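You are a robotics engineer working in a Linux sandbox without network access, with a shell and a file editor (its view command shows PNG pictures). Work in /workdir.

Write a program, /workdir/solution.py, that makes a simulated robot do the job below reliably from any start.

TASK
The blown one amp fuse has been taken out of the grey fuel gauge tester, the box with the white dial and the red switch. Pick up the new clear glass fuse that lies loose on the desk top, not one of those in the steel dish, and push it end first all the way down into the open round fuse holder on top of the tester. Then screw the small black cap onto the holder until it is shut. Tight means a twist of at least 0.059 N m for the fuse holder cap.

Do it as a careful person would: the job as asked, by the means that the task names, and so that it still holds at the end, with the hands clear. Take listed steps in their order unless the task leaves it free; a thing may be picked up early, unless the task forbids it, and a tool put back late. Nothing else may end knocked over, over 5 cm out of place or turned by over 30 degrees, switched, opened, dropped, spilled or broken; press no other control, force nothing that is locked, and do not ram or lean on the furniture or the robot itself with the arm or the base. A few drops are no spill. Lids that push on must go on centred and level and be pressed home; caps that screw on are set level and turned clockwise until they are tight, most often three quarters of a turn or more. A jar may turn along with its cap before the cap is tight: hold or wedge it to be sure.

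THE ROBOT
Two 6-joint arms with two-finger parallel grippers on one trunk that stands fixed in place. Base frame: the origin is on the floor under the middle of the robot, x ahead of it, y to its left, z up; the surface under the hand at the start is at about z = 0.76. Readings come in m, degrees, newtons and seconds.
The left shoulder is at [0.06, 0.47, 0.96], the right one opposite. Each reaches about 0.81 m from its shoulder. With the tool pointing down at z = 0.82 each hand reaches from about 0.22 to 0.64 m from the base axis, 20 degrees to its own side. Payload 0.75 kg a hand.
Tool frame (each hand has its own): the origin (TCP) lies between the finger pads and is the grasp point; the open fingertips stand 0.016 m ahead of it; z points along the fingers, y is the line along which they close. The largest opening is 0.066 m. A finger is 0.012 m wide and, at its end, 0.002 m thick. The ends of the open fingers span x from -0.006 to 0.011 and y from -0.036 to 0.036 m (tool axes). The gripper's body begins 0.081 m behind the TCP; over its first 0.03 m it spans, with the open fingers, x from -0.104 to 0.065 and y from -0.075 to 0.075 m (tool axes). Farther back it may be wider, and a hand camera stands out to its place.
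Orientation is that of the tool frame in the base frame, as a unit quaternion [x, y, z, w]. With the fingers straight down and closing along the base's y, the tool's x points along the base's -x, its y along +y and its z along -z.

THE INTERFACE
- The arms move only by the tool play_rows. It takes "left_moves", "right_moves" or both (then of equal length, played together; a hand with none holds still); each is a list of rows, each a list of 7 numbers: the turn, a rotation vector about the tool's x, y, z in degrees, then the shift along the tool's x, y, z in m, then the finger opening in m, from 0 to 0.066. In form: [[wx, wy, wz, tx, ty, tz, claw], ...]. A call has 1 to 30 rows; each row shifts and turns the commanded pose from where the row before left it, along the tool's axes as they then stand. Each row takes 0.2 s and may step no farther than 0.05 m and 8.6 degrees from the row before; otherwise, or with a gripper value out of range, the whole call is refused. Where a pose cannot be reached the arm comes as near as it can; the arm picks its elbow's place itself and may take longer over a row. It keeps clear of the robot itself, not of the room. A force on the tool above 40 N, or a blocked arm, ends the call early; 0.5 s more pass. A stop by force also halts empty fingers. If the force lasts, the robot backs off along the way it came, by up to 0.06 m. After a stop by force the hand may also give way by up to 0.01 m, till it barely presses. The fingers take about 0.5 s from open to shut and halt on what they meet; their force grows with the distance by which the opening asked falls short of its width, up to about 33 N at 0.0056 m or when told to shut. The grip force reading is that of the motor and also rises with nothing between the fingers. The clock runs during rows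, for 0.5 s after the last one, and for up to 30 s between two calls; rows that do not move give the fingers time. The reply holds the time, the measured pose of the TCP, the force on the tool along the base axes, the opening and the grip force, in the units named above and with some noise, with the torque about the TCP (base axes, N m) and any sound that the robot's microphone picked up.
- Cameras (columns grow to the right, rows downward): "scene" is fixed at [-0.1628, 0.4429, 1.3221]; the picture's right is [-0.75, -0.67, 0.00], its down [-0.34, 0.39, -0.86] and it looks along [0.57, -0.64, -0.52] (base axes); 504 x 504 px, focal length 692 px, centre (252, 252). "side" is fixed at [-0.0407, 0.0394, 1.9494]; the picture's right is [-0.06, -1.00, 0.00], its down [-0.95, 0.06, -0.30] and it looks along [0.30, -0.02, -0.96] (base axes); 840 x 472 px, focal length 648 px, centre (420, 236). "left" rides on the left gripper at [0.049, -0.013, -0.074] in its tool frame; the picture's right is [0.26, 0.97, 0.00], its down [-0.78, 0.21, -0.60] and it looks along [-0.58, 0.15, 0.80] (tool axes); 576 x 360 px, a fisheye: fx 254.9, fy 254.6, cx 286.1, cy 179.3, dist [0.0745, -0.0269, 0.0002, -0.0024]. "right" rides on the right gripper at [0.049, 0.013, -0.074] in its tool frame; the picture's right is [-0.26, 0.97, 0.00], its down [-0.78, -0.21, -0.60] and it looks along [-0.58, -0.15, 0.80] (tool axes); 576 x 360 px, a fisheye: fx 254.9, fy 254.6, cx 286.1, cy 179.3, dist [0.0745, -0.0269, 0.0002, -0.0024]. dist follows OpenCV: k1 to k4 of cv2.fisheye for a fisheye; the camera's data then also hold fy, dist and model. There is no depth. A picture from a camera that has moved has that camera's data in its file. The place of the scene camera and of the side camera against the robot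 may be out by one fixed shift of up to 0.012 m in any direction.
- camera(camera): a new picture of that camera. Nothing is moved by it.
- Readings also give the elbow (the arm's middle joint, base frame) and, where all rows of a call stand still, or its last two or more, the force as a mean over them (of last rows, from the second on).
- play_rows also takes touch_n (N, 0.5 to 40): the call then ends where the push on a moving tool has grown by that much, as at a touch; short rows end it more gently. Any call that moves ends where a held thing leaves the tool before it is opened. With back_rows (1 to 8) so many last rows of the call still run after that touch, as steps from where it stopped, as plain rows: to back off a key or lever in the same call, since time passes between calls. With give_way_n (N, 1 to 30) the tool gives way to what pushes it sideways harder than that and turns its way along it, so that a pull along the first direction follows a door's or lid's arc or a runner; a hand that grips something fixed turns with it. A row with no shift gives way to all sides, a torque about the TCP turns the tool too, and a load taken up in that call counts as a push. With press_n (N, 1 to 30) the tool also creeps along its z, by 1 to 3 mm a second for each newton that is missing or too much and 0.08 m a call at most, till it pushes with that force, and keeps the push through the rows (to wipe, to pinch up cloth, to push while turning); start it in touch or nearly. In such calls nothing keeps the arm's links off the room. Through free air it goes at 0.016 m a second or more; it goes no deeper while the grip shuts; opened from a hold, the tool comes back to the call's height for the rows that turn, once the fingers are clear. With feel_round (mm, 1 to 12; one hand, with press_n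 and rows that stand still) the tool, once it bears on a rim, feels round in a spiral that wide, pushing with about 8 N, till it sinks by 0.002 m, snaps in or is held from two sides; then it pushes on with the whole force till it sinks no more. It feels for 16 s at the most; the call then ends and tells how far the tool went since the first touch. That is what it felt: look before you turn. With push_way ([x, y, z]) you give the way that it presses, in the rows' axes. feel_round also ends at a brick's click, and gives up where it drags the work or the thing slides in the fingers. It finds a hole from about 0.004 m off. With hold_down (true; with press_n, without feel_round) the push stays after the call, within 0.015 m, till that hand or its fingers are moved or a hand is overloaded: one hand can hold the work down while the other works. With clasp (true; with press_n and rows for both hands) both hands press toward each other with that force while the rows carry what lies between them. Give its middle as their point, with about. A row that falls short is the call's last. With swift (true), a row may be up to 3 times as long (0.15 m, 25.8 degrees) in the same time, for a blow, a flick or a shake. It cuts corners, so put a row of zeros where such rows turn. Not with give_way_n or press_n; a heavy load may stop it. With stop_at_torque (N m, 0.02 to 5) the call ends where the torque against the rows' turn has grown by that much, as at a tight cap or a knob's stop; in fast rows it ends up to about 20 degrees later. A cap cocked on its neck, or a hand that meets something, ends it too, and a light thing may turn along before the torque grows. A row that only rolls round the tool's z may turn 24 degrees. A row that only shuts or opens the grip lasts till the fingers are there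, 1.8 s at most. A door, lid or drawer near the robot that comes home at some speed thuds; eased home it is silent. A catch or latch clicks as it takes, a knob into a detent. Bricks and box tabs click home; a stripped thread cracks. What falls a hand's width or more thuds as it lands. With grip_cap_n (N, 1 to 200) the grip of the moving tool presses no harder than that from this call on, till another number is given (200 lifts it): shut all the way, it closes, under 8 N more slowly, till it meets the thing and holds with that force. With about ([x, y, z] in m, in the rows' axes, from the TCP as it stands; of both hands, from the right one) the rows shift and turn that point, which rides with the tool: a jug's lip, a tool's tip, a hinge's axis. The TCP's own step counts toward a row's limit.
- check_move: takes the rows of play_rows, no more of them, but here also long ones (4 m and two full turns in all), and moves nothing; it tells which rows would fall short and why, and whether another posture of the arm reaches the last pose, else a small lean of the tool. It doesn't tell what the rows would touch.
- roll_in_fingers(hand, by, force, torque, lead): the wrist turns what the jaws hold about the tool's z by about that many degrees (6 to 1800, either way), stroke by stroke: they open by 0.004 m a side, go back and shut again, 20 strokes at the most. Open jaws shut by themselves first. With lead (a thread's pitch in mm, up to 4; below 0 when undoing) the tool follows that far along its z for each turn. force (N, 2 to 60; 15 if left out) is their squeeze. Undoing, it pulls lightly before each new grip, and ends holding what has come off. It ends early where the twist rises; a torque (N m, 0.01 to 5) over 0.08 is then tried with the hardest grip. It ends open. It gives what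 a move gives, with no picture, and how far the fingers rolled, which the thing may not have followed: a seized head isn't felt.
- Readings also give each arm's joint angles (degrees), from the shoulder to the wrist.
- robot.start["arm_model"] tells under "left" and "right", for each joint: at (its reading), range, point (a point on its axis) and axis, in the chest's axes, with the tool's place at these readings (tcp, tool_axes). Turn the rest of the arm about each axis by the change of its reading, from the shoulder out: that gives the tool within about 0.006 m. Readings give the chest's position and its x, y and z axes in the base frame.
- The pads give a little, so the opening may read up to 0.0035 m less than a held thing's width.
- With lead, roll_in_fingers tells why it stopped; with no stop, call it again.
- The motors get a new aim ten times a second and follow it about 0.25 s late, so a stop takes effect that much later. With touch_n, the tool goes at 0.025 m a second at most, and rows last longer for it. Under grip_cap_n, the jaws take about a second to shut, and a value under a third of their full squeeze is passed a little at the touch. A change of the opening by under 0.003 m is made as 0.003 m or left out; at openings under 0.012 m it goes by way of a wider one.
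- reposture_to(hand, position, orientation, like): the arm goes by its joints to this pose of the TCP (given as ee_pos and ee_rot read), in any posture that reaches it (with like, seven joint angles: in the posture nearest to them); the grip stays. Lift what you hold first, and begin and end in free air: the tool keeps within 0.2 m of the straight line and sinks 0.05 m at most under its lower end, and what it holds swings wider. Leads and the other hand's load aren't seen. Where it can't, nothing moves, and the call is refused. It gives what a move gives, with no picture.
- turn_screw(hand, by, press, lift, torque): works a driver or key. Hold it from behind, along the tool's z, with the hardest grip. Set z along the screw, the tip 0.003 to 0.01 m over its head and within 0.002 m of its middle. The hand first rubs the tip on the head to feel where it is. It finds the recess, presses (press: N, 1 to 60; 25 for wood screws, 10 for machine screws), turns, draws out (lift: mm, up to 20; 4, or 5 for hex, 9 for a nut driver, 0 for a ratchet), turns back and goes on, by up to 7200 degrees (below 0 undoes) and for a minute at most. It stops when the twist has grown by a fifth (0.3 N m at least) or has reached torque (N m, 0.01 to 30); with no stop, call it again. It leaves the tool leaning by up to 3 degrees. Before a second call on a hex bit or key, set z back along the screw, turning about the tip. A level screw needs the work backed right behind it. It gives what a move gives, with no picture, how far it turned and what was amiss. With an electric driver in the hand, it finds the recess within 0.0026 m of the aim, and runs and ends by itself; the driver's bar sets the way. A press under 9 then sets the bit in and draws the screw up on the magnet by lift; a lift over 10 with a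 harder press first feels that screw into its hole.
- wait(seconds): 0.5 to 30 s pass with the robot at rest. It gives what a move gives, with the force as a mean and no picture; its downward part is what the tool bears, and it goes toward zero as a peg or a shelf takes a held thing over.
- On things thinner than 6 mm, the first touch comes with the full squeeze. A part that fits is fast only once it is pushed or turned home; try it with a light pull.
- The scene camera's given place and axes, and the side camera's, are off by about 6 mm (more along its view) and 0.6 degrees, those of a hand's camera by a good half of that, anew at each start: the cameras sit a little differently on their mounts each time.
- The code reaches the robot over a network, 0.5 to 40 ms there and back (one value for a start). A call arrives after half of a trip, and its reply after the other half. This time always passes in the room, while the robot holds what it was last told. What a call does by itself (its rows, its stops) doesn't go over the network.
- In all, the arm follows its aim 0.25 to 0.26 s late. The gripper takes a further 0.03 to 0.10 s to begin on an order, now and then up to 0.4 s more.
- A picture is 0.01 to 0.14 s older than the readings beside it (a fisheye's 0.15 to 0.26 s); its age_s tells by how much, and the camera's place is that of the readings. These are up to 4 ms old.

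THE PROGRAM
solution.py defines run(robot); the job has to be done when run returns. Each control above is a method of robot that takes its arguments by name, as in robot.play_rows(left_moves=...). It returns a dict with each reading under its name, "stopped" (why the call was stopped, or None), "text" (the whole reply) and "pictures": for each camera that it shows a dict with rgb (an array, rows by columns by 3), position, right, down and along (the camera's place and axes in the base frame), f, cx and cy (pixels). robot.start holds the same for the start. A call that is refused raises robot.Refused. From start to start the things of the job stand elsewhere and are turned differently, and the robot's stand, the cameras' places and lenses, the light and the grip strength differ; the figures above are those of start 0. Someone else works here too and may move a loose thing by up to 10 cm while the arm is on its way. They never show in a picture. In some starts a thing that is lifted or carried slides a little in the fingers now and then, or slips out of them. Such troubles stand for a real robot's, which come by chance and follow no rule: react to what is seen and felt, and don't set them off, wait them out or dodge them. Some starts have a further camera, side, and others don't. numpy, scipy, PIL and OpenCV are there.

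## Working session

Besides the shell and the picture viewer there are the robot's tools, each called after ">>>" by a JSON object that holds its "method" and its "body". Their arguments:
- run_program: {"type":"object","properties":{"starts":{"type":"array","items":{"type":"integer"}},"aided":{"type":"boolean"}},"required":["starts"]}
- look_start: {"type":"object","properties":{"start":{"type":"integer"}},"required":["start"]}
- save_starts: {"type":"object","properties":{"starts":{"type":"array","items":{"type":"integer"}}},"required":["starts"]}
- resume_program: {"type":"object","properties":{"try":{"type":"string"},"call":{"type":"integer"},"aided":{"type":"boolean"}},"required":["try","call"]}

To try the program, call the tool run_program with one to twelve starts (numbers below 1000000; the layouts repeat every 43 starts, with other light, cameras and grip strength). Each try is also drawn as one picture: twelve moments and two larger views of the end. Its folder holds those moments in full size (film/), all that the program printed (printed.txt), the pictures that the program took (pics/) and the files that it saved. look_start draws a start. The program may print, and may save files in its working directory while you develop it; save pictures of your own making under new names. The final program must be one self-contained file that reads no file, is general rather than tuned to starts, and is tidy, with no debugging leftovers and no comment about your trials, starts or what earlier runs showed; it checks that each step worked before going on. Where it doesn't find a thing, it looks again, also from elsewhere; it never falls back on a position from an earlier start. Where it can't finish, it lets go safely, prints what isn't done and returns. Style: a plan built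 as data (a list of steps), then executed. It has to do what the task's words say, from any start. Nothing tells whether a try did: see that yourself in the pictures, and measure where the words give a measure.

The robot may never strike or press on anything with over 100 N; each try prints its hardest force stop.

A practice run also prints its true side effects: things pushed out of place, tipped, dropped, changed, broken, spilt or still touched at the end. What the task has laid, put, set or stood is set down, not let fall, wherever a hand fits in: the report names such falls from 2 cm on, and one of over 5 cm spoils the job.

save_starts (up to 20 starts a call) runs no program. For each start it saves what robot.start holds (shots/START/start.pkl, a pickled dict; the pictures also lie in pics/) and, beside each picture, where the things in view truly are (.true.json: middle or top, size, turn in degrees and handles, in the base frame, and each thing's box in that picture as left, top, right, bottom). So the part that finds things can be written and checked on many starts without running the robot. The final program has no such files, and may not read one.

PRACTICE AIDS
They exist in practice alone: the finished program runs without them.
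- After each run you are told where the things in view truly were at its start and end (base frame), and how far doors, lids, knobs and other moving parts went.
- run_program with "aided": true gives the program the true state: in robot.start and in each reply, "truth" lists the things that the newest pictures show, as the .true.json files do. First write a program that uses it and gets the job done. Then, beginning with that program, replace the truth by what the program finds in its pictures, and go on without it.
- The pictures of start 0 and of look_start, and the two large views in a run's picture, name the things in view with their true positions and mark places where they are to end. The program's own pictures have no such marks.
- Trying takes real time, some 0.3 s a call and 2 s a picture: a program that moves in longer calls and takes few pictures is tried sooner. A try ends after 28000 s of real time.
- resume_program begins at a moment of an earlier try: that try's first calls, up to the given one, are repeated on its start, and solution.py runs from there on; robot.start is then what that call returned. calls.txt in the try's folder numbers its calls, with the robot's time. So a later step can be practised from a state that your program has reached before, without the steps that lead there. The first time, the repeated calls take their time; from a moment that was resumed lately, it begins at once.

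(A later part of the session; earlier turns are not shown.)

```bash
cd /workdir && cat parts/60_bench.py; cat dev/build.sh dev/logger.py dev/xc.py dev/x3.py dev/lib.py
```

```text
# ---------------------------------------------------------------- what is where

class Bench:
    """Finds and measures the tester, the fuse and the cap."""

    # the tester's body, dial, switch, socket and battery: x and y from the holder and height over the panel, in mm
    BLOCKS = np.array([((-125, -24, -99), (23, 60, 0)), ((-121, -12, -99), (-58, 50, 5)), ((-52, -7, -99), (-30, 7, 9)),
                       ((-22, 29, -99), (8, 51, 20)), ((-111, 59, -99), (-83, 83, 10))]) * MM
    # front and top of the platform that carries the arms, with the margin that the robot itself keeps
    PLATFORM = np.array([0.2, 0.85])

    def __init__(self, robot):
        self.robot, self.panel = robot, Panel()
        self.arms = [Arm(robot, hand) for hand in HANDS]
        self.views = [View(picture) for picture in robot.start["pictures"].values()]
        self.middle = np.mean([arm.model.shoulder for arm in self.arms], 0) + [0.33, 0, 0]
        self.holder = self.yaw = self.working = None
        self.calibrated = []

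    def panel_middle(self):
        return self.holder + about_z(self.yaw) @ Panel.MIDDLE

    def distance(self, points):
        """From the tester and the robot's own platform to the nearest of some points."""
        local = ((points - self.holder) @ about_z(self.yaw))[:, None]
        gaps = np.maximum(np.maximum(self.BLOCKS[:, 0] - local, local - self.BLOCKS[:, 1]), 0)
        return min(np.linalg.norm(gaps, axis=-1).min(), flat(np.maximum(points[:, ::2] - self.PLATFORM, 0)).min())

    def find_tester(self):
        score, self.holder, self.yaw = max((self.panel.search(view, self.middle, 0.45, np.arange(0, 360, 8) * DEG, 3 * MM)
                                            for view in self.views if view.fisheye is None), key=lambda found: found[0])

    def vantage_points(self, arm, target):
        """Postures at a safe height from which a hand's camera sees a point over the fingertips."""
        eye, postures = arm.mount[0], []
        sight = np.array([22, 0, 16]) * MM - eye
        for yaw, lean in product(np.arange(0, 360, 15) * DEG, np.array([0, 22, -22, 45, -45]) * DEG):
            axes = tool_axes(yaw, lean)
            ray = axes @ sight / -(axes @ sight)[2]
            height = max(SAFE_Z - hand_skin(-axes @ eye, axes, WIDE_OPEN)[:, 2].min() - target[2], 0.15 / np.linalg.norm(ray))
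            joints = arm.posture(target - height * ray - axes @ eye, axes)
            if arm.ease(joints) > 5 * DEG and abs(joints[3]) < 70 * DEG and flat(ray) < 1.3:
                postures.append(joints)
        return postures

    def see_panel(self, view, reach=0.04, swing=12):
        """The tester as one picture shows it: the holder's place, the panel's axes, the marks and their pixels."""
        yaws = self.yaw + np.arange(-swing, swing + 1, 3) * DEG
        score, holder, yaw = self.panel.search(view, self.panel_middle(), reach, yaws, 1.5 * MM)
        if score > 0.17:
            found = self.panel.follow(view, holder, yaw, 0.01)
            if len(found[2]) >= 5:
                return found
        return None

    def track(self, view):
        """Corrects the tester's place by a picture of a calibrated hand; returns by how much, or None."""
        found = self.see_panel(view)
        if not found:
            return None
        _, _, points, pixels = found
        x = fit(lambda x: (view.pixels(points @ about_z(self.yaw + x[3]).T + self.holder + x[:3]) - pixels) / 0.3,
                np.array([0.03, 0.03, 0.5 * MM, 0.2]))
        self.holder, self.yaw = self.holder + x[:3], self.yaw + x[3]
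        return x[:3]

    def calibrate(self, arm):
        """Fits the arm's faults and the tester's place to pictures of the panel from many postures."""
        options, route = self.vantage_points(arm, self.panel_middle()), [arm.aim]
        weights = np.array([3, 3, 3, 1.5, 1.5, 1])
        for _ in range(12):
            route.append(max(options, key=lambda q: min(np.linalg.norm(weights * (q - other)) for other in route)))
        route, shots = route[1:], []
        while route:
            arm.travel(route.pop(int(np.argmin([np.abs(q - arm.aim).max() for q in route]))))
            view = arm.look()
            found = self.see_panel(view)
            if found:
                shots.append((view, arm.joints, found[2], found[3]))
                misfit = self.adjust(arm, shots)
        print("cal", len(shots), np.round(misfit, 2), np.round(arm.faults[12:] / MM, 1), self.holder.round(4))
        self.calibrated.append(arm)

    def adjust(self, arm, shots):
        def errors(x):
            found = []
            for view, joints, points, pixels in shots:
                view.position, view.axes = arm.camera(joints, x[4:])
                found.append(view.pixels(points @ about_z(self.yaw + x[3]).T + holder + x[:3]) - pixels)
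            return np.concatenate(found) / 0.5

        holder = at_height(self.holder, PANEL_Z)
        x = fit(errors, np.r_[0.02, 0.02, MM, 0.1, arm.SPREAD], np.r_[np.zeros(4), arm.faults])
        misfit = 0.5 * np.sqrt((errors(x) ** 2).mean())
        self.holder, self.yaw, arm.faults = holder + x[:3], self.yaw + x[3], x[4:]
        return misfit


def measure_fuse(view, middle, reach):
    """Middle and direction of a fuse that lies near a point, or None."""
    found = spot_fuses(view, middle, reach, 0.8 * MM)
    if not found or found[0][0] < 0.12:
        return None
    _, middle, along = found[0]
    ends = []
    for side in (1, -1):
        guess = middle + side * along * (FUSE_LENGTH - FUSE_END) / 2
        points = level_grid(guess, 0.018, 0.018, 0.4 * MM)
        grey = unlike_wood(view, points, 0.4 * MM, 0.021)[0]
        weight = np.clip(grey - 0.25, 0, 0.3) * (flat(points - guess) < 6 * MM) + 1e-6
        ends.append((points * weight[..., None]).sum((0, 1)) / weight.sum())
    return np.mean(ends, 0), heading(bearing(ends[0] - ends[1]))


def measure_cap(view, middle, reach):
    """Middle of a cap that stands near a point, or None."""
    found = spot_caps(view, middle, reach, 1.2 * MM)
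    if not found or found[0][0] < 0.3:
        return None
    middle = found[0][1]
    contrast, offset = view.settle(lambda xy: cylinder(middle + np.r_[xy, 0], UP, CAP_RADIUS, CAP_HEIGHT), 4 * MM, 0.6 * MM)
    return (middle + np.r_[offset, 0], UP) if contrast > 0.4 else None


#!/bin/sh
# build.sh experiment.py : parts + experiment + logger
cd /workdir; cat parts/[1-8]*.py "$1" dev/logger.py > solution.py; python3 -m py_compile solution.py


# ---- dev harness
import pickle, time, sys, traceback
np.set_printoptions(precision=4, suppress=True, linewidth=170)
LOG=[]; ARMS={}
class Logger:
    def __init__(s, robot): s.r=robot; s.start=robot.start; s.Refused=robot.Refused; s.n=0
    def __getattr__(s, name):
        def call(**kw):
            rep=getattr(s.r,name)(**kw); s.n+=1
            f=sys._getframe(1); names=[]
            while f and len(names)<7: names.append(f.f_code.co_name); f=f.f_back
            LOG.append(dict(n=s.n,call=name,kw=kw,rep=rep,who=names,arms={h:(a.joints.copy(),a.aim.copy(),a.faults.copy(),a.mount,a.opening) for h,a in ARMS.items()}))
            return rep
        return call
_init=Arm.__init__
def _init2(s,robot,hand): _init(s,robot,hand); ARMS[hand]=s
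Arm.__init__=_init2
def note(tag,**kw): LOG.append(dict(n=-1,call='note',tag=tag,**kw))
_run=run
def run(robot):
    try: _run(Logger(robot))
    except Exception: traceback.print_exc(file=sys.stdout)
    finally: pickle.dump(dict(start=robot.start,log=LOG),open('log.pkl','wb'))
TIP=np.array([8.6,0,16])*MM
def st(a,tag,goal=None):
    p,R=a.pose(); ap,_=a.pose(a.aim); r=a.reply; h=a.hand
    print(tag,'p',((p-(goal if goal is not None else 0))*1e3).round(1),'aim-p',((ap-p)*1e3).round(1),'F',r[h+'_contact_force'],'T',r[h+'_wrist_torque'][2],'q6',round(a.joints[5]/DEG,1),round(a.aim[5]/DEG,1),'op',a.opening,r[h+'_grip_force'],r['stopped'] or '')
def txt(a): print('   |',' '.join(l for l in a.reply['text'].splitlines() if not l.startswith(('left_','right_','chest','t:','right joints','left joints','stops so'))))
def path(a,g,n0):
    P=[a.pose(e['arms'][a.hand][0])[0]-g for e in LOG[n0:] if e['call']=='play_rows']+[a.pose()[0]-g]
    print('   path',' '.join('(%.1f %.1f %.1f)'%tuple(p*1e3) for p in P))
def first(b,fn,step):
    C=[c for v in b.views for c in fn(v,b.middle,0.35,step)]
    return max(C,key=lambda c:sum(d[0]**2 for d in C if flat(d[1]-c[1])<0.03))[1]
def above(b,a,f): a.travel(min(b.vantage_points(a,f),key=lambda q:abs(a.pose(q)[1][2,2]+0.97)*5+np.abs(q[3:]-[0,1.3,0]).sum()*0.3))
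TIP=np.array([8.6,0,16])*MM
def st(a,tag,goal=None):
    p,R=a.pose(); ap,_=a.pose(a.aim); r=a.reply; h=a.hand
    print(tag,'p',((p-(goal if goal is not None else 0))*1e3).round(1),'aim-p',((ap-p)*1e3).round(1),'F',r[h+'_contact_force'],'T',r[h+'_wrist_torque'][2],'q6',round(a.joints[5]/DEG,1),round(a.aim[5]/DEG,1),'op',a.opening,r[h+'_grip_force'],r['stopped'] or '')
def txt(a): print('   |',' '.join(l for l in a.reply['text'].splitlines() if not l.startswith(('left_','right_','chest','t:','right joints','left joints','stops so'))))
def path(a,g,n0):
    P=[a.pose(e['arms'][a.hand][0])[0]-g for e in LOG[n0:] if e['call']=='play_rows']+[a.pose()[0]-g]
    print('   path',' '.join('(%.1f %.1f %.1f)'%tuple(p*1e3) for p in P))
def first(b,fn,step):
    C=[c for v in b.views for c in fn(v,b.middle,0.35,step)]
    return max(C,key=lambda c:sum(d[0]**2 for d in C if flat(d[1]-c[1])<0.03))[1]
def above(b,a,f): a.travel(min(b.vantage_points(a,f),key=lambda q:abs(a.pose(q)[1][2,2]+0.97)*5+np.abs(q[3:]-[0,1.3,0]).sum()*0.3))
def run(robot):
    b=Bench(robot); b.find_tester()
    for a in b.arms: a.park()
    a=b.arms[1]; b.calibrate(a)
    f=first(b,spot_fuses,0.0015); above(b,a,f)
    f,u=measure_fuse(a.look(),f,0.04); print('fuse',f,u)
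    u=u*np.sign(u[0]); axes=tool_axes(bearing(u),45*DEG)
    g=at_height(f-u*(FUSE_LENGTH/2-6*MM),DESK_Z)-axes@TIP
    a.claw=0.02; a.travel(a.posture(g+0.11*UP,axes)); n=len(LOG)
    a.hover(g+0.015*UP,axes); a.lower(g-0.006*UP,axes,g[2]+2*MM,1*MM,3*MM); path(a,g,n)
    a.look(); a.grip(0.0); st(a,'shut',g); a.look()
    p,R=a.pose(); held=(at_height(f,(p+R@TIP)[2]+FUSE_RADIUS)-p)@R*[1,0,1]; along=u@R*[1,0,1]; print('held',held*1e3,along); note('held',held=held,along=along)
    a.lift(0.02); st(a,'lift',g); a.lift(0.11); a.look()
    tip=held+along*FUSE_LENGTH/2
    best=None
    for yaw in np.arange(0,360,10)*DEG:
        axes=tool_axes(yaw,-45*DEG); p=at_height(b.holder,0.796)-axes@tip; q=a.posture(p,axes); 
        m=min(a.ease(q)/(20*DEG),b.distance(hand_skin(p+0.004*UP,axes,0.015))/0.005,1)-(0.1*abs(q[3]) if q is not None else 0)
        if best is None or m>best[0]: best=m,yaw,axes,q
    m,yaw,axes,q=best; print('insert',m,yaw/DEG,q/DEG)
    a.travel(a.posture(b.holder-axes@tip+0.06*UP,axes),0.02)
    for off in (heading(yaw)*-2.5*MM, 0*UP):
        a.hover(b.holder-axes@tip+off+0.014*UP,axes); print('track',b.track(a.look())); g=b.holder-axes@tip; n=len(LOG)
        r=a.lower(g+off-(0.006 if off.any() else 0.02)*UP,axes,g[2]); path(a,g,n); print(r); a.look()
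        if not r and (a.pose()[0]-g)[2]>-3*MM:
            a.play(np.zeros((3,6)),press_n=4,feel_round=4,push_way=along.tolist()); st(a,'felt',g); txt(a); print('track',b.track(a.look()))
        if off.any():
            for i in range(3): a.lift(0.01); st(a,'up',g)
    a.look(); a.grip(0.03); a.look(); a.lift(0.06); a.look(); robot.camera(camera='scene')
    a.claw=WIDE_OPEN; a.lift(0.04)
    V=b.vantage_points(a,b.holder)
    for q in V[::len(V)//3]: a.travel(q); a.look()
    c=first(b,spot_caps,0.002); above(b,a,c); c,_=measure_cap(a.look(),c,0.04); print('cap',c)
    axes=tool_axes(bearing(c-a.model.shoulder)); grip=np.array([2,0,13])*MM
    a.claw=0.04; a.travel(a.posture(c+0.13*UP,axes)); a.hover(c+0.035*UP-axes@grip,axes); c,_=measure_cap(a.look(),c,0.02); print('cap',c)
    g=c-axes@grip; n=len(LOG); a.lower(g,axes,g[2]); path(a,g,n); a.look(); a.grip(0.0); st(a,'shut',g); a.look()
    p,R=a.pose(); held=(c-p)@R*[1,0,1]; print('held',held*1e3); note('heldcap',held=held)
    a.lift(0.02); st(a,'lift',g); a.lift(0.11); a.look()
    axes=min((tool_axes(y) for y in np.arange(0,360,10)*DEG),key=lambda R:abs(a.posture(b.holder+0.03*UP,R)[5]+150*DEG))
    a.travel(a.posture(b.holder+0.07*UP-axes@held,axes),0.02); a.hover(b.holder+0.04*UP-axes@held,axes); print('track',b.track(a.look()))
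    g=b.holder+UP*CAP_HEIGHT/2-axes@held; n=len(LOG); r=a.lower(g-0.006*UP,axes,g[2]+0.016); path(a,g,n); print(r)
    a.look(); robot.camera(camera='scene')
    for i in range(10):
        a.follow([a.aim+[0,0,0,0,0,10*DEG*k] for k in (1,2,3)]); st(a,'turn',g); 
        if a.reply['text'].count('\\n')>22: txt(a)
        if i%3==0: print('track',b.track(a.look()),b.yaw/DEG)
    a.grip(0.04); a.lift(0.08); a.claw=WIDE_OPEN; a.lift(0.04)
    for q in V[::len(V)//2]: a.travel(q); a.look()
import pickle,time,glob,sys,json
exec(''.join(open(f).read() for f in sorted(glob.glob('/workdir/parts/[1-8]*.py'))))
np.set_printoptions(precision=2,suppress=True,linewidth=170)
sys.path.insert(0,'/workdir')
from tools_truth import truth
def start(s): return pickle.load(open(f'/workdir/shots/{s}/start.pkl','rb'))
def show(im,k=1,g=1.0):
    im=np.asarray(im,np.float32)
    if im.ndim==2: im=np.dstack([im]*3)
    im=(255*(np.clip(im,0,255)/255)**g).astype(np.uint8)[...,::-1]
    return np.ascontiguousarray(cv2.resize(im,None,fx=k,fy=k,interpolation=cv2.INTER_CUBIC) if k!=1 else im)
def sheet(ims,cols,path='/workdir/view/a.png'):
    h=max(i.shape[0] for i in ims); w=max(i.shape[1] for i in ims); rows=(len(ims)+cols-1)//cols
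    o=np.zeros((rows*(h+2),cols*(w+2),3),np.uint8)
    for n,i in enumerate(ims): y,x=(n//cols)*(h+2),(n%cols)*(w+2); o[y:y+i.shape[0],x:x+i.shape[1]]=i
    cv2.imwrite(path,o)
def label(im,t): cv2.putText(im,str(t),(2,11),0,0.4,(0,255,255),1); return im
class FakeRobot:
    def __init__(s,start): s.start=start
def load(run):
    D=pickle.load(open(glob.glob(f'/workdir/runs/{run}*/log.pkl')[0],'rb')); fr=FakeRobot(D['start']); A={h:Arm(fr,h) for h in HANDS}; V=[]
    for e in D['log']:
        if e['call']=='camera':
            c=e['kw']['camera']; v=View(e['rep']['pictures'][c]); v.n=e['n']; v.cam=c; v.who=e['who']; v.truth={t['name']:t for t in e['rep'].get('truth',[])}
            if c in HANDS:
                a=A[c]; a.joints,a.aim,a.faults,a.mount,a.opening=e['arms'][c]
                v.position,v.axes=a.camera(a.joints,a.faults); v.tool=a.pose(); v.opening=a.opening; v.joints=a.joints; v.faults=a.faults
                for finger in fingers(FINGER,a.opening): v.hide(finger@v.tool[1].T+v.tool[0],2)
            V.append(v)
    return D,V,A
def crop(v,pt,w=50,h=45,k=4,g=0.6,draw=()):
    c=np.round(v.pixels(pt)).astype(int); im=show(np.pad(v.rgb,((200,200),(200,200),(0,0)))[np.clip(c[1],0,v.rgb.shape[0])-h+200:,np.clip(c[0],0,v.rgb.shape[1])-w+200:][:2*h,:2*w],k,g)
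    for P,col in draw: cv2.polylines(im,[((v.outline(P)-c+[w,h]+.5)*k*16).astype(np.int32)],True,col,1,cv2.LINE_AA,4)
    return label(im,v.n)
```

```bash
cd /workdir && cat dev/x4.py && head -c 9000 runs/010_start2/printed.txt
```

```text
TIP=np.array([8.6,0,16])*MM
def st(a,tag,goal=None):
    p,R=a.pose(); ap,_=a.pose(a.aim); r=a.reply; h=a.hand
    print(tag,'p',((p-(goal if goal is not None else 0))*1e3).round(1),'aim-p',((ap-p)*1e3).round(1),'F',r[h+'_contact_force'],'T',r[h+'_wrist_torque'][2],'q6',round(a.joints[5]/DEG,1),round(a.aim[5]/DEG,1),'op',a.opening,r[h+'_grip_force'],r['stopped'] or '')
def txt(a): print('   |',' '.join(l for l in a.reply['text'].splitlines() if not l.startswith(('left_','right_','chest','t:','right joints','left joints','stops so'))))
def path(a,g,n0):
    P=[a.pose(e['arms'][a.hand][0])[0]-g for e in LOG[n0:] if e['call']=='play_rows']+[a.pose()[0]-g]
    print('   path',' '.join('(%.1f %.1f %.1f)'%tuple(p*1e3) for p in P))
def first(b,fn,step):
    C=[c for v in b.views for c in fn(v,b.middle,0.35,step)]
    return max(C,key=lambda c:sum(d[0]**2 for d in C if flat(d[1]-c[1])<0.03))[1]
def above(b,a,f): a.travel(min(b.vantage_points(a,f),key=lambda q:abs(a.pose(q)[1][2,2]+0.97)*5+np.abs(q[3:]-[0,1.3,0]).sum()*0.3))
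def run(robot):
    b=Bench(robot)
    for a in b.arms: a.park()
    a=b.arms[1]; p=np.array([0.36,0.0,0.88]); axes=tool_axes(1.0)
    a.travel(a.posture(p+0.04*UP,axes)); q=a.posture(p,axes); s=a.aim; a.sweep(lambda t:s+(q-s)*t,0.006)
    for j,step,n in ((0,0.05,14),(2,0.15,16),(3,0.1,10),(4,0.1,10),(1,0.1,10)):
        for sign in ((1,-1) if j!=1 else (1,)):
            out=[]; q0=a.joints.copy(); p0=a.pose()[0]; P=[]
            for k in range(n):
                a.follow([a.aim+np.eye(6)[j]*sign*step*DEG]); out.append((a.joints-q0)/DEG); P.append(np.linalg.norm(a.pose()[0]-p0)*1e3)
            out=np.array(out); print(j,sign*step,'lag',((a.aim-a.joints)/DEG).round(2)); print('   q',out[:,j].round(2)); print('   mm',np.round(P,1)); print('   others max',np.abs(out).max(0).round(2))
    for k in range(4): a.rest(); print(a.pose()[0],a.reply['right_ee_rot'],a.reply['right_joint angles'])
0 0.05 lag [ 0.2  -0.09  0.03  0.1   0.02 -0.1 ]
   q [0.09 0.17 0.19 0.22 0.26 0.39 0.41 0.42 0.43 0.44 0.49 0.67 0.68 0.78]
   mm [ 1.1  3.4  4.   4.3  4.7  7.4  9.   9.1  9.2  9.4  9.9 10.9 10.8 11.5]
   others max [0.78 0.36 1.   0.04 0.83 0.31]
0 -0.05 lag [-0.19 -0.22  0.68  0.09 -0.77 -0.  ]
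   q [ 0.01  0.01  0.01  0.01  0.01  0.   -0.01 -0.1  -0.1  -0.25 -0.26 -0.27 -0.29 -0.31]
   mm [0.1 0.6 0.3 0.3 0.3 0.3 0.4 1.1 1.1 2.4 2.6 3.2 3.5 3.6]
   others max [0.31 0.13 0.65 0.01 0.79 0.2 ]
2 0.15 lag [-0.01 -0.22  0.49  0.11 -0.56  0.22]
   q [-0.02  0.45  0.75  0.85  1.05  1.35  1.33  1.24  1.15  1.38  1.63  1.96  2.55  2.55  2.65  2.58]
   mm [ 1.   1.7  4.2  4.3  5.3  6.9  7.7  8.1  7.8  9.3 11.3 12.2 15.3 15.3 16.  16.8]
   others max [0.19 0.1  2.65 0.14 0.92 0.22]
2 -0.15 lag [ 0.05 -0.34 -0.07  0.24 -0.11  0.05]
   q [-0.44 -0.44 -0.44 -0.54 -0.75 -0.94 -1.05 -1.05 -1.14 -1.54 -1.59 -1.65 -1.65 -1.72 -1.79 -1.84]
   mm [ 2.4  2.5  2.5  3.1  3.8  5.6  6.7  6.6  7.8  9.2  9.3  9.7  9.6 10.1 11.2 12.4]
   others max [0.06 0.2  1.84 0.17 0.45 0.22]
3 0.1 lag [ 0.02 -0.32  0.83  0.36 -0.66  0.04]
   q [0.   0.   0.3  0.47 0.57 0.57 0.57 0.88 0.93 0.89]
   mm [0.2 0.2 1.8 2.7 2.9 3.2 3.1 4.5 5.4 6.2]
   others max [0.04 0.09 0.9  0.93 0.58 0.06]
3 -0.1 lag [ 0.03 -0.42  0.83  0.25 -0.66  0.1 ]
   q [ 0.    0.    0.    0.04  0.08 -0.22 -0.22 -0.3  -0.3  -0.89]
   mm [0.1 1.  1.  0.9 1.3 1.5 1.5 1.5 1.5 3.3]
   others max [0.04 0.2  0.2  0.89 0.3  0.15]
4 0.1 lag [ 0.04 -0.42  0.33  0.26 -0.16  0.1 ]
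   q [ 0.   -0.21 -0.24  0.1   0.1   0.1   0.1   0.4   0.5   0.5 ]
   mm [0.  3.1 3.5 3.8 3.9 3.9 3.9 4.3 4.6 4.6]
   others max [0.06 0.08 0.5  0.07 0.5  0.06]
4 -0.1 lag [ 0.08 -0.52  0.63  0.14 -0.66  0.16]
   q [ 0.    0.    0.    0.2   0.25  0.14 -0.16 -0.5  -0.5  -0.5 ]
   mm [0.7 0.5 0.5 1.3 1.9 1.9 2.7 3.  2.9 2.9]
   others max [0.05 0.13 0.51 0.13 0.5  0.06]
1 0.1 lag [ 0.05  0.07  0.45  0.02 -0.47  0.14]
   q [0.02 0.03 0.   0.   0.03 0.   0.   0.01 0.02 0.41]
   mm [0.2 0.5 0.5 1.6 5.  5.1 4.7 4.9 4.9 5.1]
   others max [0.03 0.41 0.96 0.12 0.9  0.02]
[ 0.3604 -0.0009  0.8733] [-0.48, 0.877, -0.004, -0.007] [57.4, 48.2, 0.0, 50.0, 0.0, 82.7, 0.0]
[ 0.3605 -0.0008  0.8731] [-0.48, 0.877, -0.004, -0.007] [57.4, 48.2, 0.0, 50.0, 0.0, 82.7, 0.0]
[ 0.3606 -0.0008  0.8735] [-0.48, 0.877, -0.004, -0.006] [57.4, 48.2, 0.0, 49.9, 0.0, 82.8, 0.0]
[ 0.3607 -0.0007  0.8734] [-0.48, 0.877, -0.004, -0.006] [57.4, 48.2, 0.0, 49.9, 0.0, 82.8, 0.0]
```

```bash
cd /workdir && cat runs/008_start2/printed.txt | head -c 12000; cat dev/x2.py
```

```text
cal 13 0.16 [ 0.3 -0.   0.5] [0.3299 0.0506 0.8101]
cal 14 0.17 [-0.2 -0.8  0. ] [0.3298 0.0504 0.8099]
cal 14 0.18 [ 0.5 -1.1 -1.1] [0.329  0.0483 0.81  ]
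cal 14 0.19 [0.1 0.1 0.1] [0.3288 0.0486 0.81  ]
cal 14 0.18 [ 0.3 -0.6 -0.3] [0.3286 0.0487 0.81  ]
cal 14 0.21 [ 0.5 -0.7 -0.3] [0.3287 0.0489 0.81  ]
cal 11 0.22 [ 0.2 -0.2 -0.3] [0.3289 0.0486 0.81  ]
cal 13 0.23 [ 0.1 -0.2 -0.4] [0.3288 0.0486 0.81  ]
cal 13 0.24 [ 0.1 -0.5 -0.9] [0.3286 0.0484 0.8101]
cal 13 0.24 [ 0.1 -0.4 -0.9] [0.3286 0.0483 0.8102]
cal 13 0.25 [ 0.  -0.4 -0.9] [0.3286 0.0485 0.8103]
cal 13 0.27 [-0.3 -0.5 -1. ] [0.3286 0.0484 0.8102]
fuse [ 0.3767 -0.1137  0.7632] [1.     0.0068 0.    ]
steer 6 [-0.7 -0.1  1.4] rot [0.  0.2 0.2]
steer 4 [ 0.1 -0.3 -0. ] rot [-0.2 -0.1  0.1]
down p [-0.   0.5  5.1] aim-p [-0.9 -3.7 -8.5] F [-0.2, 4.3, 3.5] T -0.29 q6 129.8 130.1 op 0.0197 0.0 
down p [0.  0.2 3.3] aim-p [-0.9 -3.9 -8.2] F [-0.9, -1.2, 5.1] T 0.21 q6 129.9 130.4 op 0.0197 0.1 
down p [ 0.4 -0.7  1.6] aim-p [-1.4 -3.2 -8. ] F [-0.8, 0.9, 5.8] T -0.18 q6 130.3 130.7 op 0.0197 0.1 
down p [ 0.  -0.8  0.6] aim-p [-1.  -3.1 -8.5] F [-0.4, 0.2, 5.1] T -0.12 q6 130.6 131.0 op 0.0197 0.1 
down p [ 0.2 -0.9  0.1] aim-p [-1.1 -3.  -9.5] F [-2.1, -2.1, 8.4] T -0.15 q6 130.6 131.3 op 0.0199 0.2 
down p [ 0.1 -0.7 -0.3] aim-p [ -1.1  -3.3 -10.7] F [-5.2, -4.8, 12.5] T -0.03 q6 130.9 131.6 op 0.0205 2.0 
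shut p [ 0.6 -2.5 -0.4] aim-p [0. 0. 0.] F [0.8, -0.6, -0.6] T 0.19 q6 130.8 130.8 op 0.005 23.6 stopped in row 1 (right hand): the force on the tool passed its limit at 40 N (the readings are from after the stop); the commanded pose is now the measured one
held [-0.2233  0.     20.3402] [-0.7033 -0.      0.7109]
insert 0.9130350221360395 180.0 [ 77.7027  49.2325  68.8575 -49.8273  63.402  -76.4868]
steer 3 [ 0.2  0.7 -0.6] rot [0.  0.2 0.2]
steer 3 [ 0.1 -0.  -1.1] rot [ 0.1 -0.1 -0.3]
steer 2 [ 0.1  0.5 -0.4] rot [-0.2 -0.1  0.2]
in p [ 2.7 -1.2  2.3] aim-p [-1.2  0.5 -6.3] F [-5.0, -14.5, 3.7] T -0.13 q6 -78.5 -78.4 op 0.005 24.2 
in p [ 2.7 -0.8  0.3] aim-p [-1.4  1.2 -6.3] F [-5.2, -21.3, 4.7] T -0.08 q6 -78.2 -78.3 op 0.005 24.3 
in p [ 3.4 -0.3  0.1] aim-p [-2.1  0.8 -8.1] F [-5.2, -17.1, 6.3] T -0.27 q6 -78.2 -78.1 op 0.005 24.4 
in p [4.  0.  0.3] aim-p [ -2.8   0.4 -10.3] F [-5.4, -19.0, 8.2] T -0.35 q6 -78.1 -77.9 op 0.005 24.0 
in p [ 3.7  0.2 -0.1] aim-p [ -2.5   0.3 -12. ] F [-5.1, -13.4, 8.0] T -0.29 q6 -77.9 -77.7 op 0.005 23.7 
felt p [ 4.5  1.1 -0. ] aim-p [ -3.2  -0.6 -12. ] F [0.5, 3.1, 7.2] T -0.22 q6 -77.1 -77.7 op 0.005 24.4 
   | right hand out of reach, approached as far as the arm can: row 1, 2, 3 (row 1: the arm would meet the robot's body; short by 0.0 m and 0.0 degrees) right joints allow a turn about the tool's z of: [0.0, 0.0] the right tool went since the first touch: [0.0009, 0.0009, -0.0002] stops so far: 1, the hardest at 40 N
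rest p [ 4.5  1.1 -0. ] aim-p [ -3.2  -0.6 -12. ] F [-0.8, 3.4, 8.6] T -0.25 q6 -77.1 -77.7 op 0.005 24.3 
up p [4.5 1.1 0.1] aim-p [0.  0.  4.9] F [-0.4, 0.5, 4.6] T 0.14 q6 -77.4 -77.6 op 0.005 24.3 
up p [4.4 1.  0. ] aim-p [ 0.1  0.1 10. ] F [4.2, 18.8, 1.7] T 0.17 q6 -77.5 -78.1 op 0.005 23.5 
up p [ 4.6 -0.   0.5] aim-p [ 0.   1.1 14.6] F [4.8, 20.1, -1.0] T 0.33 q6 -78.3 -78.6 op 0.005 23.9 
up p [ 3.7 -1.8  0.5] aim-p [ 1.   2.9 19.6] F [3.0, 8.4, -4.1] T 0.29 q6 -79.0 -79.1 op 0.005 24.8 
up p [ 3.  -3.4 -0.3] aim-p [ 1.8  4.5 25.5] F [2.1, 9.1, -5.7] T 0.34 q6 -79.5 -79.7 op 0.005 24.0 
up p [ 2.4 -5.   0.4] aim-p [ 2.4  6.  29.8] F [2.3, 8.9, -8.2] T 0.3 q6 -80.1 -80.2 op 0.005 23.9 
up p [ 2.2 -6.2  2.2] aim-p [ 2.7  7.2 33.1] F [0.8, 1.9, -9.0] T 0.27 q6 -80.4 -80.7 op 0.005 23.9 
up p [ 2.  -6.6  7.1] aim-p [ 2.9  7.6 33.3] F [0.2, -2.2, -8.6] T 0.29 q6 -81.0 -81.2 op 0.005 23.9 
up p [ 2.2 -6.1 12.4] aim-p [ 2.8  7.1 32.9] F [0.0, -1.5, -8.2] T 0.29 q6 -81.6 -81.7 op 0.005 24.1 
up p [ 2.1 -6.3 17.5] aim-p [ 2.9  7.3 33. ] F [0.1, 2.8, -9.1] T 0.28 q6 -82.0 -82.3 op 0.005 23.5 
steer 3 [0.5 0.2 2.9] rot [-0.1 -0.1  0. ]
steer 8 [ 0.2 -0.1  1.1] rot [ 0.2 -0.1 -0. ]
steer 9 [ 0.1 -0.6  0.1] rot [-0.1  0.   0.1]
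in p [ 0.4 -0.8  4.5] aim-p [1.7 2.9 4.4] F [-1.7, -2.8, 4.4] T -0.28 q6 -77.7 -77.2 op 0.005 23.6 
in p [ 0.3 -0.9  3.5] aim-p [1.4 1.2 3.3] F [0.5, 6.6, 4.8] T -0.27 q6 -77.3 -76.7 op 0.005 24.1 
in p [-0.1 -2.7  0.1] aim-p [1.5 1.4 4.7] F [0.4, 10.9, 5.2] T -0.27 q6 -76.7 -76.3 op 0.005 24.2 
in p [ 0.1 -2.6  0.1] aim-p [1.3 1.3 2.7] F [1.1, 4.1, 5.9] T -0.29 q6 -76.7 -76.1 op 0.005 23.7 
in p [ 0.1 -2.3 -0. ] aim-p [1.2 1.1 0.8] F [0.5, 8.2, 8.1] T -0.32 q6 -76.2 -75.9 op 0.005 24.3 
felt p [ 0.5 -1.2 -0.6] aim-p [ 0.8 -0.1  1.4] F [-0.4, -8.9, 7.9] T 0.02 q6 -76.5 -75.9 op 0.005 24.5 
   | right hand out of reach, approached as far as the arm can: row 1, 2, 3 (row 1: the arm would meet the robot's body; short by 0.0 m and 0.0 degrees) right joints allow a turn about the tool's z of: [0.0, 0.0] the right tool went since the first touch: [0.0002, 0.0014, -0.0004] stops so far: 1, the hardest at 40 N
rest p [ 0.6 -0.9 -0.4] aim-p [ 0.7 -0.4  1.2] F [-2.1, -8.8, 8.2] T 0.12 q6 -76.5 -75.9 op 0.005 24.0 
up p [ 0.4 -1.1 -0.8] aim-p [0.3 0.2 5.5] F [0.3, -7.4, 5.5] T 0.25 q6 -76.4 -77.0 op 0.005 23.8 
up p [ 0.  -1.5 -0.9] aim-p [ 0.7  0.5 10.6] F [1.1, -5.0, 1.5] T 0.14 q6 -76.5 -77.5 op 0.005 24.1 
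up p [-0.4 -2.5 -1.4] aim-p [ 1.1  1.6 16.1] F [0.0, -4.2, -0.5] T 0.23 q6 -76.9 -78.0 op 0.005 23.8 
up p [-0.9 -2.9 -1.4] aim-p [ 1.7  2.  21.2] F [0.1, 2.5, -3.4] T 0.37 q6 -77.4 -78.5 op 0.005 24.1 
up p [-1.6 -4.7 -1.4] aim-p [ 2.5  3.7 26.3] F [1.7, 10.8, -5.9] T 0.28 q6 -78.1 -79.0 op 0.005 23.8 
up p [-2.2 -6.3 -1.1] aim-p [ 3.1  5.3 31. ] F [-0.3, -3.5, -8.6] T 0.31 q6 -78.9 -79.5 op 0.005 23.8 
up p [-2.4 -6.9 -0.4] aim-p [ 3.4  5.9 35.3] F [1.1, -0.9, -9.3] T 0.29 q6 -79.3 -80.1 op 0.005 23.9 
up p [-1.9 -7.3  6. ] aim-p [ 2.9  6.3 34. ] F [1.2, -2.7, -9.1] T 0.3 q6 -80.0 -80.6 op 0.005 23.9 
up p [-1.9 -7.1 10.4] aim-p [ 3.   6.1 34.6] F [0.0, -2.0, -8.7] T 0.28 q6 -80.4 -81.1 op 0.005 24.1 
up p [-1.9 -6.7 16.6] aim-p [ 3.   5.7 33.4] F [0.6, 0.5, -8.6] T 0.27 q6 -81.0 -81.7 op 0.005 23.7 
steer 12 [ 0.5 -0.5  1.7] rot [-0.1 -0.  -0.1]
steer 4 [-0.1  0.2  0.3] rot [-0.1  0.1 -0. ]
steer 3 [-0.2 -0.1  1.1] rot [-0.1 -0.1  0.1]
in p [0.3 0.4 4. ] aim-p [4.1 0.9 7. ] F [-2.9, -6.1, 3.0] T -0.25 q6 -78.2 -78.3 op 0.005 23.8 
in p [1.1 1.  3.9] aim-p [ 3.  -0.1  5. ] F [-1.5, -0.5, 5.2] T -0.25 q6 -77.9 -78.0 op 0.005 23.7 
in p [1.2 0.6 2. ] aim-p [ 1.8 -0.6  4.9] F [-1.5, -7.0, 4.3] T 0.13 q6 -77.4 -77.5 op 0.005 23.7 
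in p [1.1 0.1 0.1] aim-p [ 0.6 -0.7  4.8] F [-0.4, -5.9, 4.4] T 0.1 q6 -77.2 -77.1 op 0.005 24.3 
in p [1.1 0.2 0.1] aim-p [ 0.6 -0.8  2.8] F [1.0, 2.8, 6.7] T -0.14 q6 -76.9 -76.9 op 0.005 24.3 
felt p [ 0.9  0.4 -0.3] aim-p [ 0.8 -1.   3.2] F [2.0, 9.0, 6.8] T -0.22 q6 -76.8 -76.9 op 0.005 24.1 
   | right hand out of reach, approached as far as the arm can: row 1, 2, 3 (row 1: the arm would meet the robot's body; short by 0.0 m and 0.0 degrees) right joints allow a turn about the tool's z of: [0.0, 0.0] stops so far: 1, the hardest at 40 N
rest p [1.2 0.6 0.1] aim-p [ 0.5 -1.2  2.8] F [1.0, 8.1, 6.5] T -0.22 q6 -76.8 -76.9 op 0.005 23.7 
deep p [ 1.1  0.5 -0. ] aim-p [-0.2 -0.1 -1.9] F [1.2, 6.7, 7.6] T -0.28 q6 -76.7 -76.5 op 0.005 24.0 
deep p [1.1 0.5 0. ] aim-p [-0.7 -0.2 -4. ] F [0.6, 7.6, 6.9] T -0.26 q6 -76.7 -76.2 op 0.005 23.8 
deep p [ 1.1  0.8 -0. ] aim-p [-1.  -0.6 -6. ] F [0.7, 7.1, 7.6] T -0.27 q6 -76.7 -76.0 op 0.005 23.1 
deep p [ 1.1  0.8 -0. ] aim-p [-1.3 -0.9 -8. ] F [1.3, 5.5, 7.2] T -0.26 q6 -76.7 -75.7 op 0.005 23.6 
deep p [ 1.   0.5 -0.4] aim-p [-1.6 -0.8 -9.6] F [1.9, 6.7, 6.9] T -0.23 q6 -76.7 -75.5 op 0.005 23.6 
deep p [ 1.   0.5 -0.4] aim-p [ -1.9  -0.9 -11.6] F [1.8, 5.1, 7.2] T -0.21 q6 -76.7 -75.2 op 0.005 24.4 
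deep p [ 1.1  0.7 -0. ] aim-p [ -2.3  -1.3 -14. ] F [1.1, 5.5, 6.9] T -0.23 q6 -76.7 -75.0 op 0.005 24.1 
deep p [ 1.1  0.7 -0. ] aim-p [ -2.7  -1.5 -16.1] F [0.7, 5.0, 7.3] T -0.23 q6 -76.7 -74.7 op 0.005 24.3 
deep p [ 1.1  0.7 -0. ] aim-p [ -3.   -1.8 -18.1] F [0.4, 5.1, 6.4] T -0.25 q6 -76.7 -74.4 op 0.005 24.4 
deep p [ 1.1  0.7 -0. ] aim-p [ -3.4  -2.  -20.1] F [0.6, 4.7, 6.9] T -0.23 q6 -76.7 -74.2 op 0.005 24.1 
cap [ 0.4459 -0.134   0.77  ]
steer 4 [0.5 0.3 0.6] rot [ 0.2 -0.  -0. ]
cap [ 0.4454 -0.1346  0.77  ]
steer 14 [0.9 0.2 6. ] rot [ 0.  -0.1 -0.3]
steer 2 [ 0.2 -0.2 -0.7] rot [-0.   0.   0.3]
shut p [-0.4  0.8 -0.3] aim-p [  2.8   0.8 -12.1] F [-8.1, -8.6, 3.9] T -0.04 q6 0.3 0.5 op 0.0163 13.8 
held [ 1.1994 -0.     15.6541]
steer 3 [ 0.  -0.4  6.9] rot [ 0.4  0.2 -0.1]
steer 12 [-0.4  0.1  0.9] rot [0.1 0.  0.2]
steer 4 [ 0.3  0.3 14. ] rot [ 0.4 -0.3 -0.1]
capdown p [-1.  -1.3  1.3] aim-p [-0.3  3.1 -3.9] F [9.5, 17.6, 1.5] T 0.06 q6 -147.1 -146.9 op 0.0157 14.0 
capdown p [-1.  -1.   0.9] aim-p [ 0.   3.3 -5.6] F [9.4, 17.8, 2.5] T 0.03 q6 -147.1 -146.9 op 0.0157 14.0 
capdown p [-0.9 -0.9  0.8] aim-p [ 0.4  3.6 -7.5] F [-1.5, -3.0, 2.2] T 0.04 q6 -147.2 -147.0 op 0.0157 14.4 
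capdown p [-0.8 -0.7  0.8] aim-p [ 0.6  3.7 -9.4] F [-7.3, -14.3, 0.3] T -0.04 q6 -147.1 -147.0 op 0.0157 14.4 
capdown p [0.8 0.9 1.4] aim-p [ -0.7   2.4 -12. ] F [-2.3, -4.7, 2.3] T 0.04 q6 -147.3 -147.0 op 0.0157 14.3 
capdown p [1.  1.5 1.3] aim-p [ -1.2   1.5 -14. ] F [-5.6, -11.7, 2.8] T 0.01 q6 -147.2 -147.0 op 0.0157 13.4 
capdown p [ 1.6  1.5 -2.3] aim-p [ -2.2   0.9 -12.3] F [12.4, 21.8, 9.1] T 0.04 q6 -147.2 -147.0 op 0.0156 13.8 
capdown p [ 1.8  1.5 -2.9] aim-p [ -3.    0.2 -13.7] F [14.6, 26.7, 9.4] T 0.0 q6 -147.2 -147.0 op 0.0154 13.3 
capdown p [ 2.   1.9 -2.7] aim-p [ -4.   -0.8 -15.9] F [12.9, 22.5, 11.6] T 0.05 q6 -147.2 -147.0 op 0.0153 12.9 
capdown p [ 2.3  2.2 -3. ] aim-p [ -5.1  -1.8 -17.7] F [14.1, 25.0, 11.0] T 0.06 q6 -147.2 -146.9 op 0.0153 13.7 
capdown p [ 1.8  1.6 -2.6] aim-p [ -5.5  -2.1 -20. ] F [15.7, 27.2, 11.6] T 0.02 q6 -147.1 -146.9 op 0.0153 13.7 
capdown p [ 1.7  1.5 -2.7] aim-p [ -6.2  -2.6 -22. ] F [15.0, 25.5, 12.4] T 0.05 q6 -147.1 -146.9 op 0.0153 12.6 
capdown p [ 1.5  1.  -2.8] aim-p [ -6.7  -2.7 -23.8] F [15.2, 25.8, 13.5] T 0.04 q6 -147.1 -146.9 op 0.0153 13.1 
turn p [ 2.3 -0.1 -2.9] aim-p [ -7.5  -1.6 -23.7] F [16.5, 24.7, 13.2] T 0.05 q6 -127.6 -126.9 op 0.0153 12.9 
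   | right joints allow a turn about the tool's z of: [300.0, -40.0] stops so far: 1, the hardest at 40 N
turn p [ 3.5 -2.1 -3.1] aim-p [ -8.6   0.4 -23.5] F [-2.7, -10.9, 7.5] T 0.03 q6 -107.8 -106.9 op 0.0152 13.0 
   | right joints allow a turn about the tool's z of: [280.0, -60.0] stops so far: 1, the hardest at 40 N
turn p [ 2.9 -3.4 -3.3] aim-p [ -8.1   1.8 -23.3] F [5.0, 2.7, 11.2] T 0.09 q6 -87.6 -86.9 op 0.0153 13.2 
   | right joints allow a turn about the tool's z of: [260.0, -80.0] stops so far: 1, the hardest at 40 N
turn p [ 3.4 -3.6 -3.9] aim-p [ -8.5   2.  -22.7] F [13.4, 19.3, 12.8] T 0.05 q6 -67.2 -66.9 op 0.0153 13.2 
   | right joints allow a turn about the tool's z of: [240.0, -100.0] stops so far: 1, the hardest at 40 N
turn p [ 2.8 -3.  -3.8] aim-p [ -7.9   1.4 -22.8] F [6.4, 7.7, 12.6] T 0.03 q6 -47.7 -46.9 op 0.0152 13.3 
   | right joints allow a turn about the tool's z of: [220.0, -120.0] stops so far: 1, the hardest at 40 N
turn p [ 2.4 -2.5 -4.3] aim-p [ -7.5   0.9 -22.3] F [1.0, -5.0, 7.9] T -0.02 q6 -27.3 -26.9 op 0.0152 12.6 
   | right joints allow a turn about the tool's z of: [200.0, -140.0] stops so far: 1, the hardest at 40 N
turn p [ 2.2 -2.3 -3.8] aim-p [ -7.3   0.7 -22.8] F [7.5, 11.3, 14.2] T 0.03 q6 -7.6 -6.9 op 0.0152 13.2 
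   | right joints allow a turn about the tool's z of: [180.0, -160.0] stops so far: 1, the hardest at 40 N
turn p [ 1.6 -2.4 -3.9] aim-p [ -6.7   0.7 -22.7] F [-0.6, -6.7, 8.0] T 0.02 q6 12.7 13.1 op 0.0152 13.1 
   | right joints allow a turn about the tool's z of: [160.0, -180.0] stops so far: 1, the hardest at 40 N
turn p [ 0.4 -3.5 -4.4] aim-p [ -5.4   1.8 -22.2] F [-6.7, -16.0, 7.7] T 0.03 q6TIP=np.array([8.6,0,16])*MM
def st(a,tag,goal=None):
    p,R=a.pose(); ap,_=a.pose(a.aim); r=a.reply; h=a.hand
    print(tag,'p',((p-(goal if goal is not None else 0))*1e3).round(1),'aim-p',((ap-p)*1e3).round(1),'F',r[h+'_contact_force'],'T',r[h+'_wrist_torque'][2],'q6',round(a.joints[5]/DEG,1),round(a.aim[5]/DEG,1),'op',a.opening,r[h+'_grip_force'],r['stopped'] or '')
def txt(a): print('   |',' '.join(l for l in a.reply['text'].splitlines() if not l.startswith(('left_','right_','chest','t:'))))
def trace(a,goal,axes,within=0.5*MM):
    n=len(LOG); e=a.steer(goal,axes,within); print('steer',len(LOG)-n,(e*1e3).round(1),'rot',(turn_between(a.pose()[1],axes)/DEG).round(1))
def first(b,fn,step):
    C=[c for v in b.views for c in fn(v,b.middle,0.35,step)]
    return max(C,key=lambda c:sum(d[0]**2 for d in C if flat(d[1]-c[1])<0.03))[1]
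def above(b,a,f): a.travel(min(b.vantage_points(a,f),key=lambda q:abs(a.pose(q)[1][2,2]+0.97)*5+np.abs(q[3:]-[0,1.3,0]).sum()*0.3))
def run(robot):
    b=Bench(robot); b.find_tester()
    for a in b.arms: a.park()
    a=b.arms[1]; b.calibrate(a)
    f=first(b,spot_fuses,0.0015); above(b,a,f)
    f,u=measure_fuse(a.look(),f,0.04); print('fuse',f,u)
    u=u*np.sign(u[0]); axes=tool_axes(bearing(u),45*DEG)
    def goal(): return at_height(f-u*(FUSE_LENGTH/2-6*MM),DESK_Z)-axes@TIP
    a.claw=0.02; a.travel(a.posture(goal()+0.11*UP,axes)); 
    trace(a,goal()+0.02*UP,axes,1*MM); g=goal(); trace(a,g+0.005*UP,axes)
    for i in range(6):
        e=g-a.pose()[0]; a.shift(at_height(e*(i<3),-1.5*MM)); st(a,'down',g)
    a.look(); a.grip(0.0); st(a,'shut',g); a.look()
    p,R=a.pose(); held=(at_height(f,(p+R@TIP)[2]+FUSE_RADIUS)-p)@R*[1,0,1]; along=u@R*[1,0,1]; print('held',held*1e3,along); note('held',held=held,along=along)
    a.shift(0.06*UP); a.rest(); a.look(); a.shift(0.08*UP,stride=0.02)
    tip=held+along*FUSE_LENGTH/2
    best=None
    for yaw in np.arange(0,360,10)*DEG:
        axes=tool_axes(yaw,-45*DEG); p=at_height(b.holder,0.796)-axes@tip; q=a.posture(p,axes); 
        m=min(a.ease(q)/(20*DEG),b.distance(hand_skin(p+0.006*UP,axes,0.015))/0.008,1)-(0.1*abs(q[3]) if q is not None else 0)
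        if best is None or m>best[0]: best=m,yaw,axes,q
    m,yaw,axes,q=best; print('insert',m,yaw/DEG,q/DEG)
    g=b.holder-axes@tip
    a.travel(a.posture(g+0.07*UP,axes),0.02)
    for off in (heading(yaw)*-2.5*MM, heading(yaw+1.57)*2.5*MM, 0*UP):
        for hgt in (0.025,0.012,0.005): trace(a,g+off+hgt*UP,axes,0.7*MM)
        a.look()
        for i in range(5):
            e=g+off-a.pose()[0]; a.shift(at_height(e*(e[2]<-2*MM),-2*MM)); st(a,'in',g)
        if (a.pose()[0]-g)[2]>-2*MM:
            a.play(np.zeros((3,6)),press_n=4,feel_round=4,push_way=along.tolist()); st(a,'felt',g); txt(a); a.look(); a.rest(); st(a,'rest',g); a.aim=a.joints
        if off.any():
            for i in range(10): a.shift(5*MM*UP); st(a,'up',g)
    for i in range(10):
        e=g-a.pose()[0]; a.shift(at_height(e*0.3,-2*MM)); st(a,'deep',g)
    a.look(); a.grip(0.016); a.look(); a.shift(0.06*UP); a.rest(); a.look(); robot.camera(camera='scene')
    a.claw=WIDE_OPEN; a.shift(0.04*UP)
    V=b.vantage_points(a,b.holder)
    for q in V[::len(V)//3]: a.travel(q); a.look()
    c=first(b,spot_caps,0.002); above(b,a,c); c,_=measure_cap(a.look(),c,0.04); print('cap',c)
    axes=tool_axes(bearing(c-a.model.shoulder)); grip=np.array([1,0,16])*MM
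    a.claw=0.04; a.travel(a.posture(c+0.13*UP,axes)); trace(a,c+0.045*UP-axes@grip,axes,1*MM); c,_=measure_cap(a.look(),c,0.02); print('cap',c)
    g=c-axes@grip; trace(a,g+0.012*UP,axes); trace(a,g,axes); a.look(); a.grip(0.0,grip_cap_n=15); st(a,'shut',g); a.look()
    p,R=a.pose(); held=(c-p)@R*[1,0,1]; print('held',held*1e3); note('heldcap',held=held)
    a.shift(0.06*UP); a.rest(); a.look(); a.shift(0.08*UP,stride=0.02)
    axes=min((tool_axes(y) for y in np.arange(0,360,10)*DEG),key=lambda R:abs(a.posture(b.holder+0.03*UP,R)[5]+150*DEG))
    g=b.holder+UP*CAP_HEIGHT/2-axes@held; a.travel(a.posture(g+0.06*UP,axes),0.02)
    for hgt in (0.04,0.028,0.02): trace(a,g+hgt*UP,axes,0.7*MM); a.look()
    for i in range(13):
        e=g-a.pose()[0]; a.shift(at_height(e*0.4,-2*MM)); st(a,'capdown',g)
    a.look(); robot.camera(camera='scene')
    for i in range(15):
        a.follow([a.aim+[0,0,0,0,0,10*DEG*k] for k in (1,2)]); st(a,'turn',g); txt(a)
        if i%4==3: a.look()
    a.grip(0.03); a.shift(0.08*UP); a.claw=WIDE_OPEN; a.shift(0.04*UP)
    for q in V[::len(V)//2]: a.travel(q); a.look()
```

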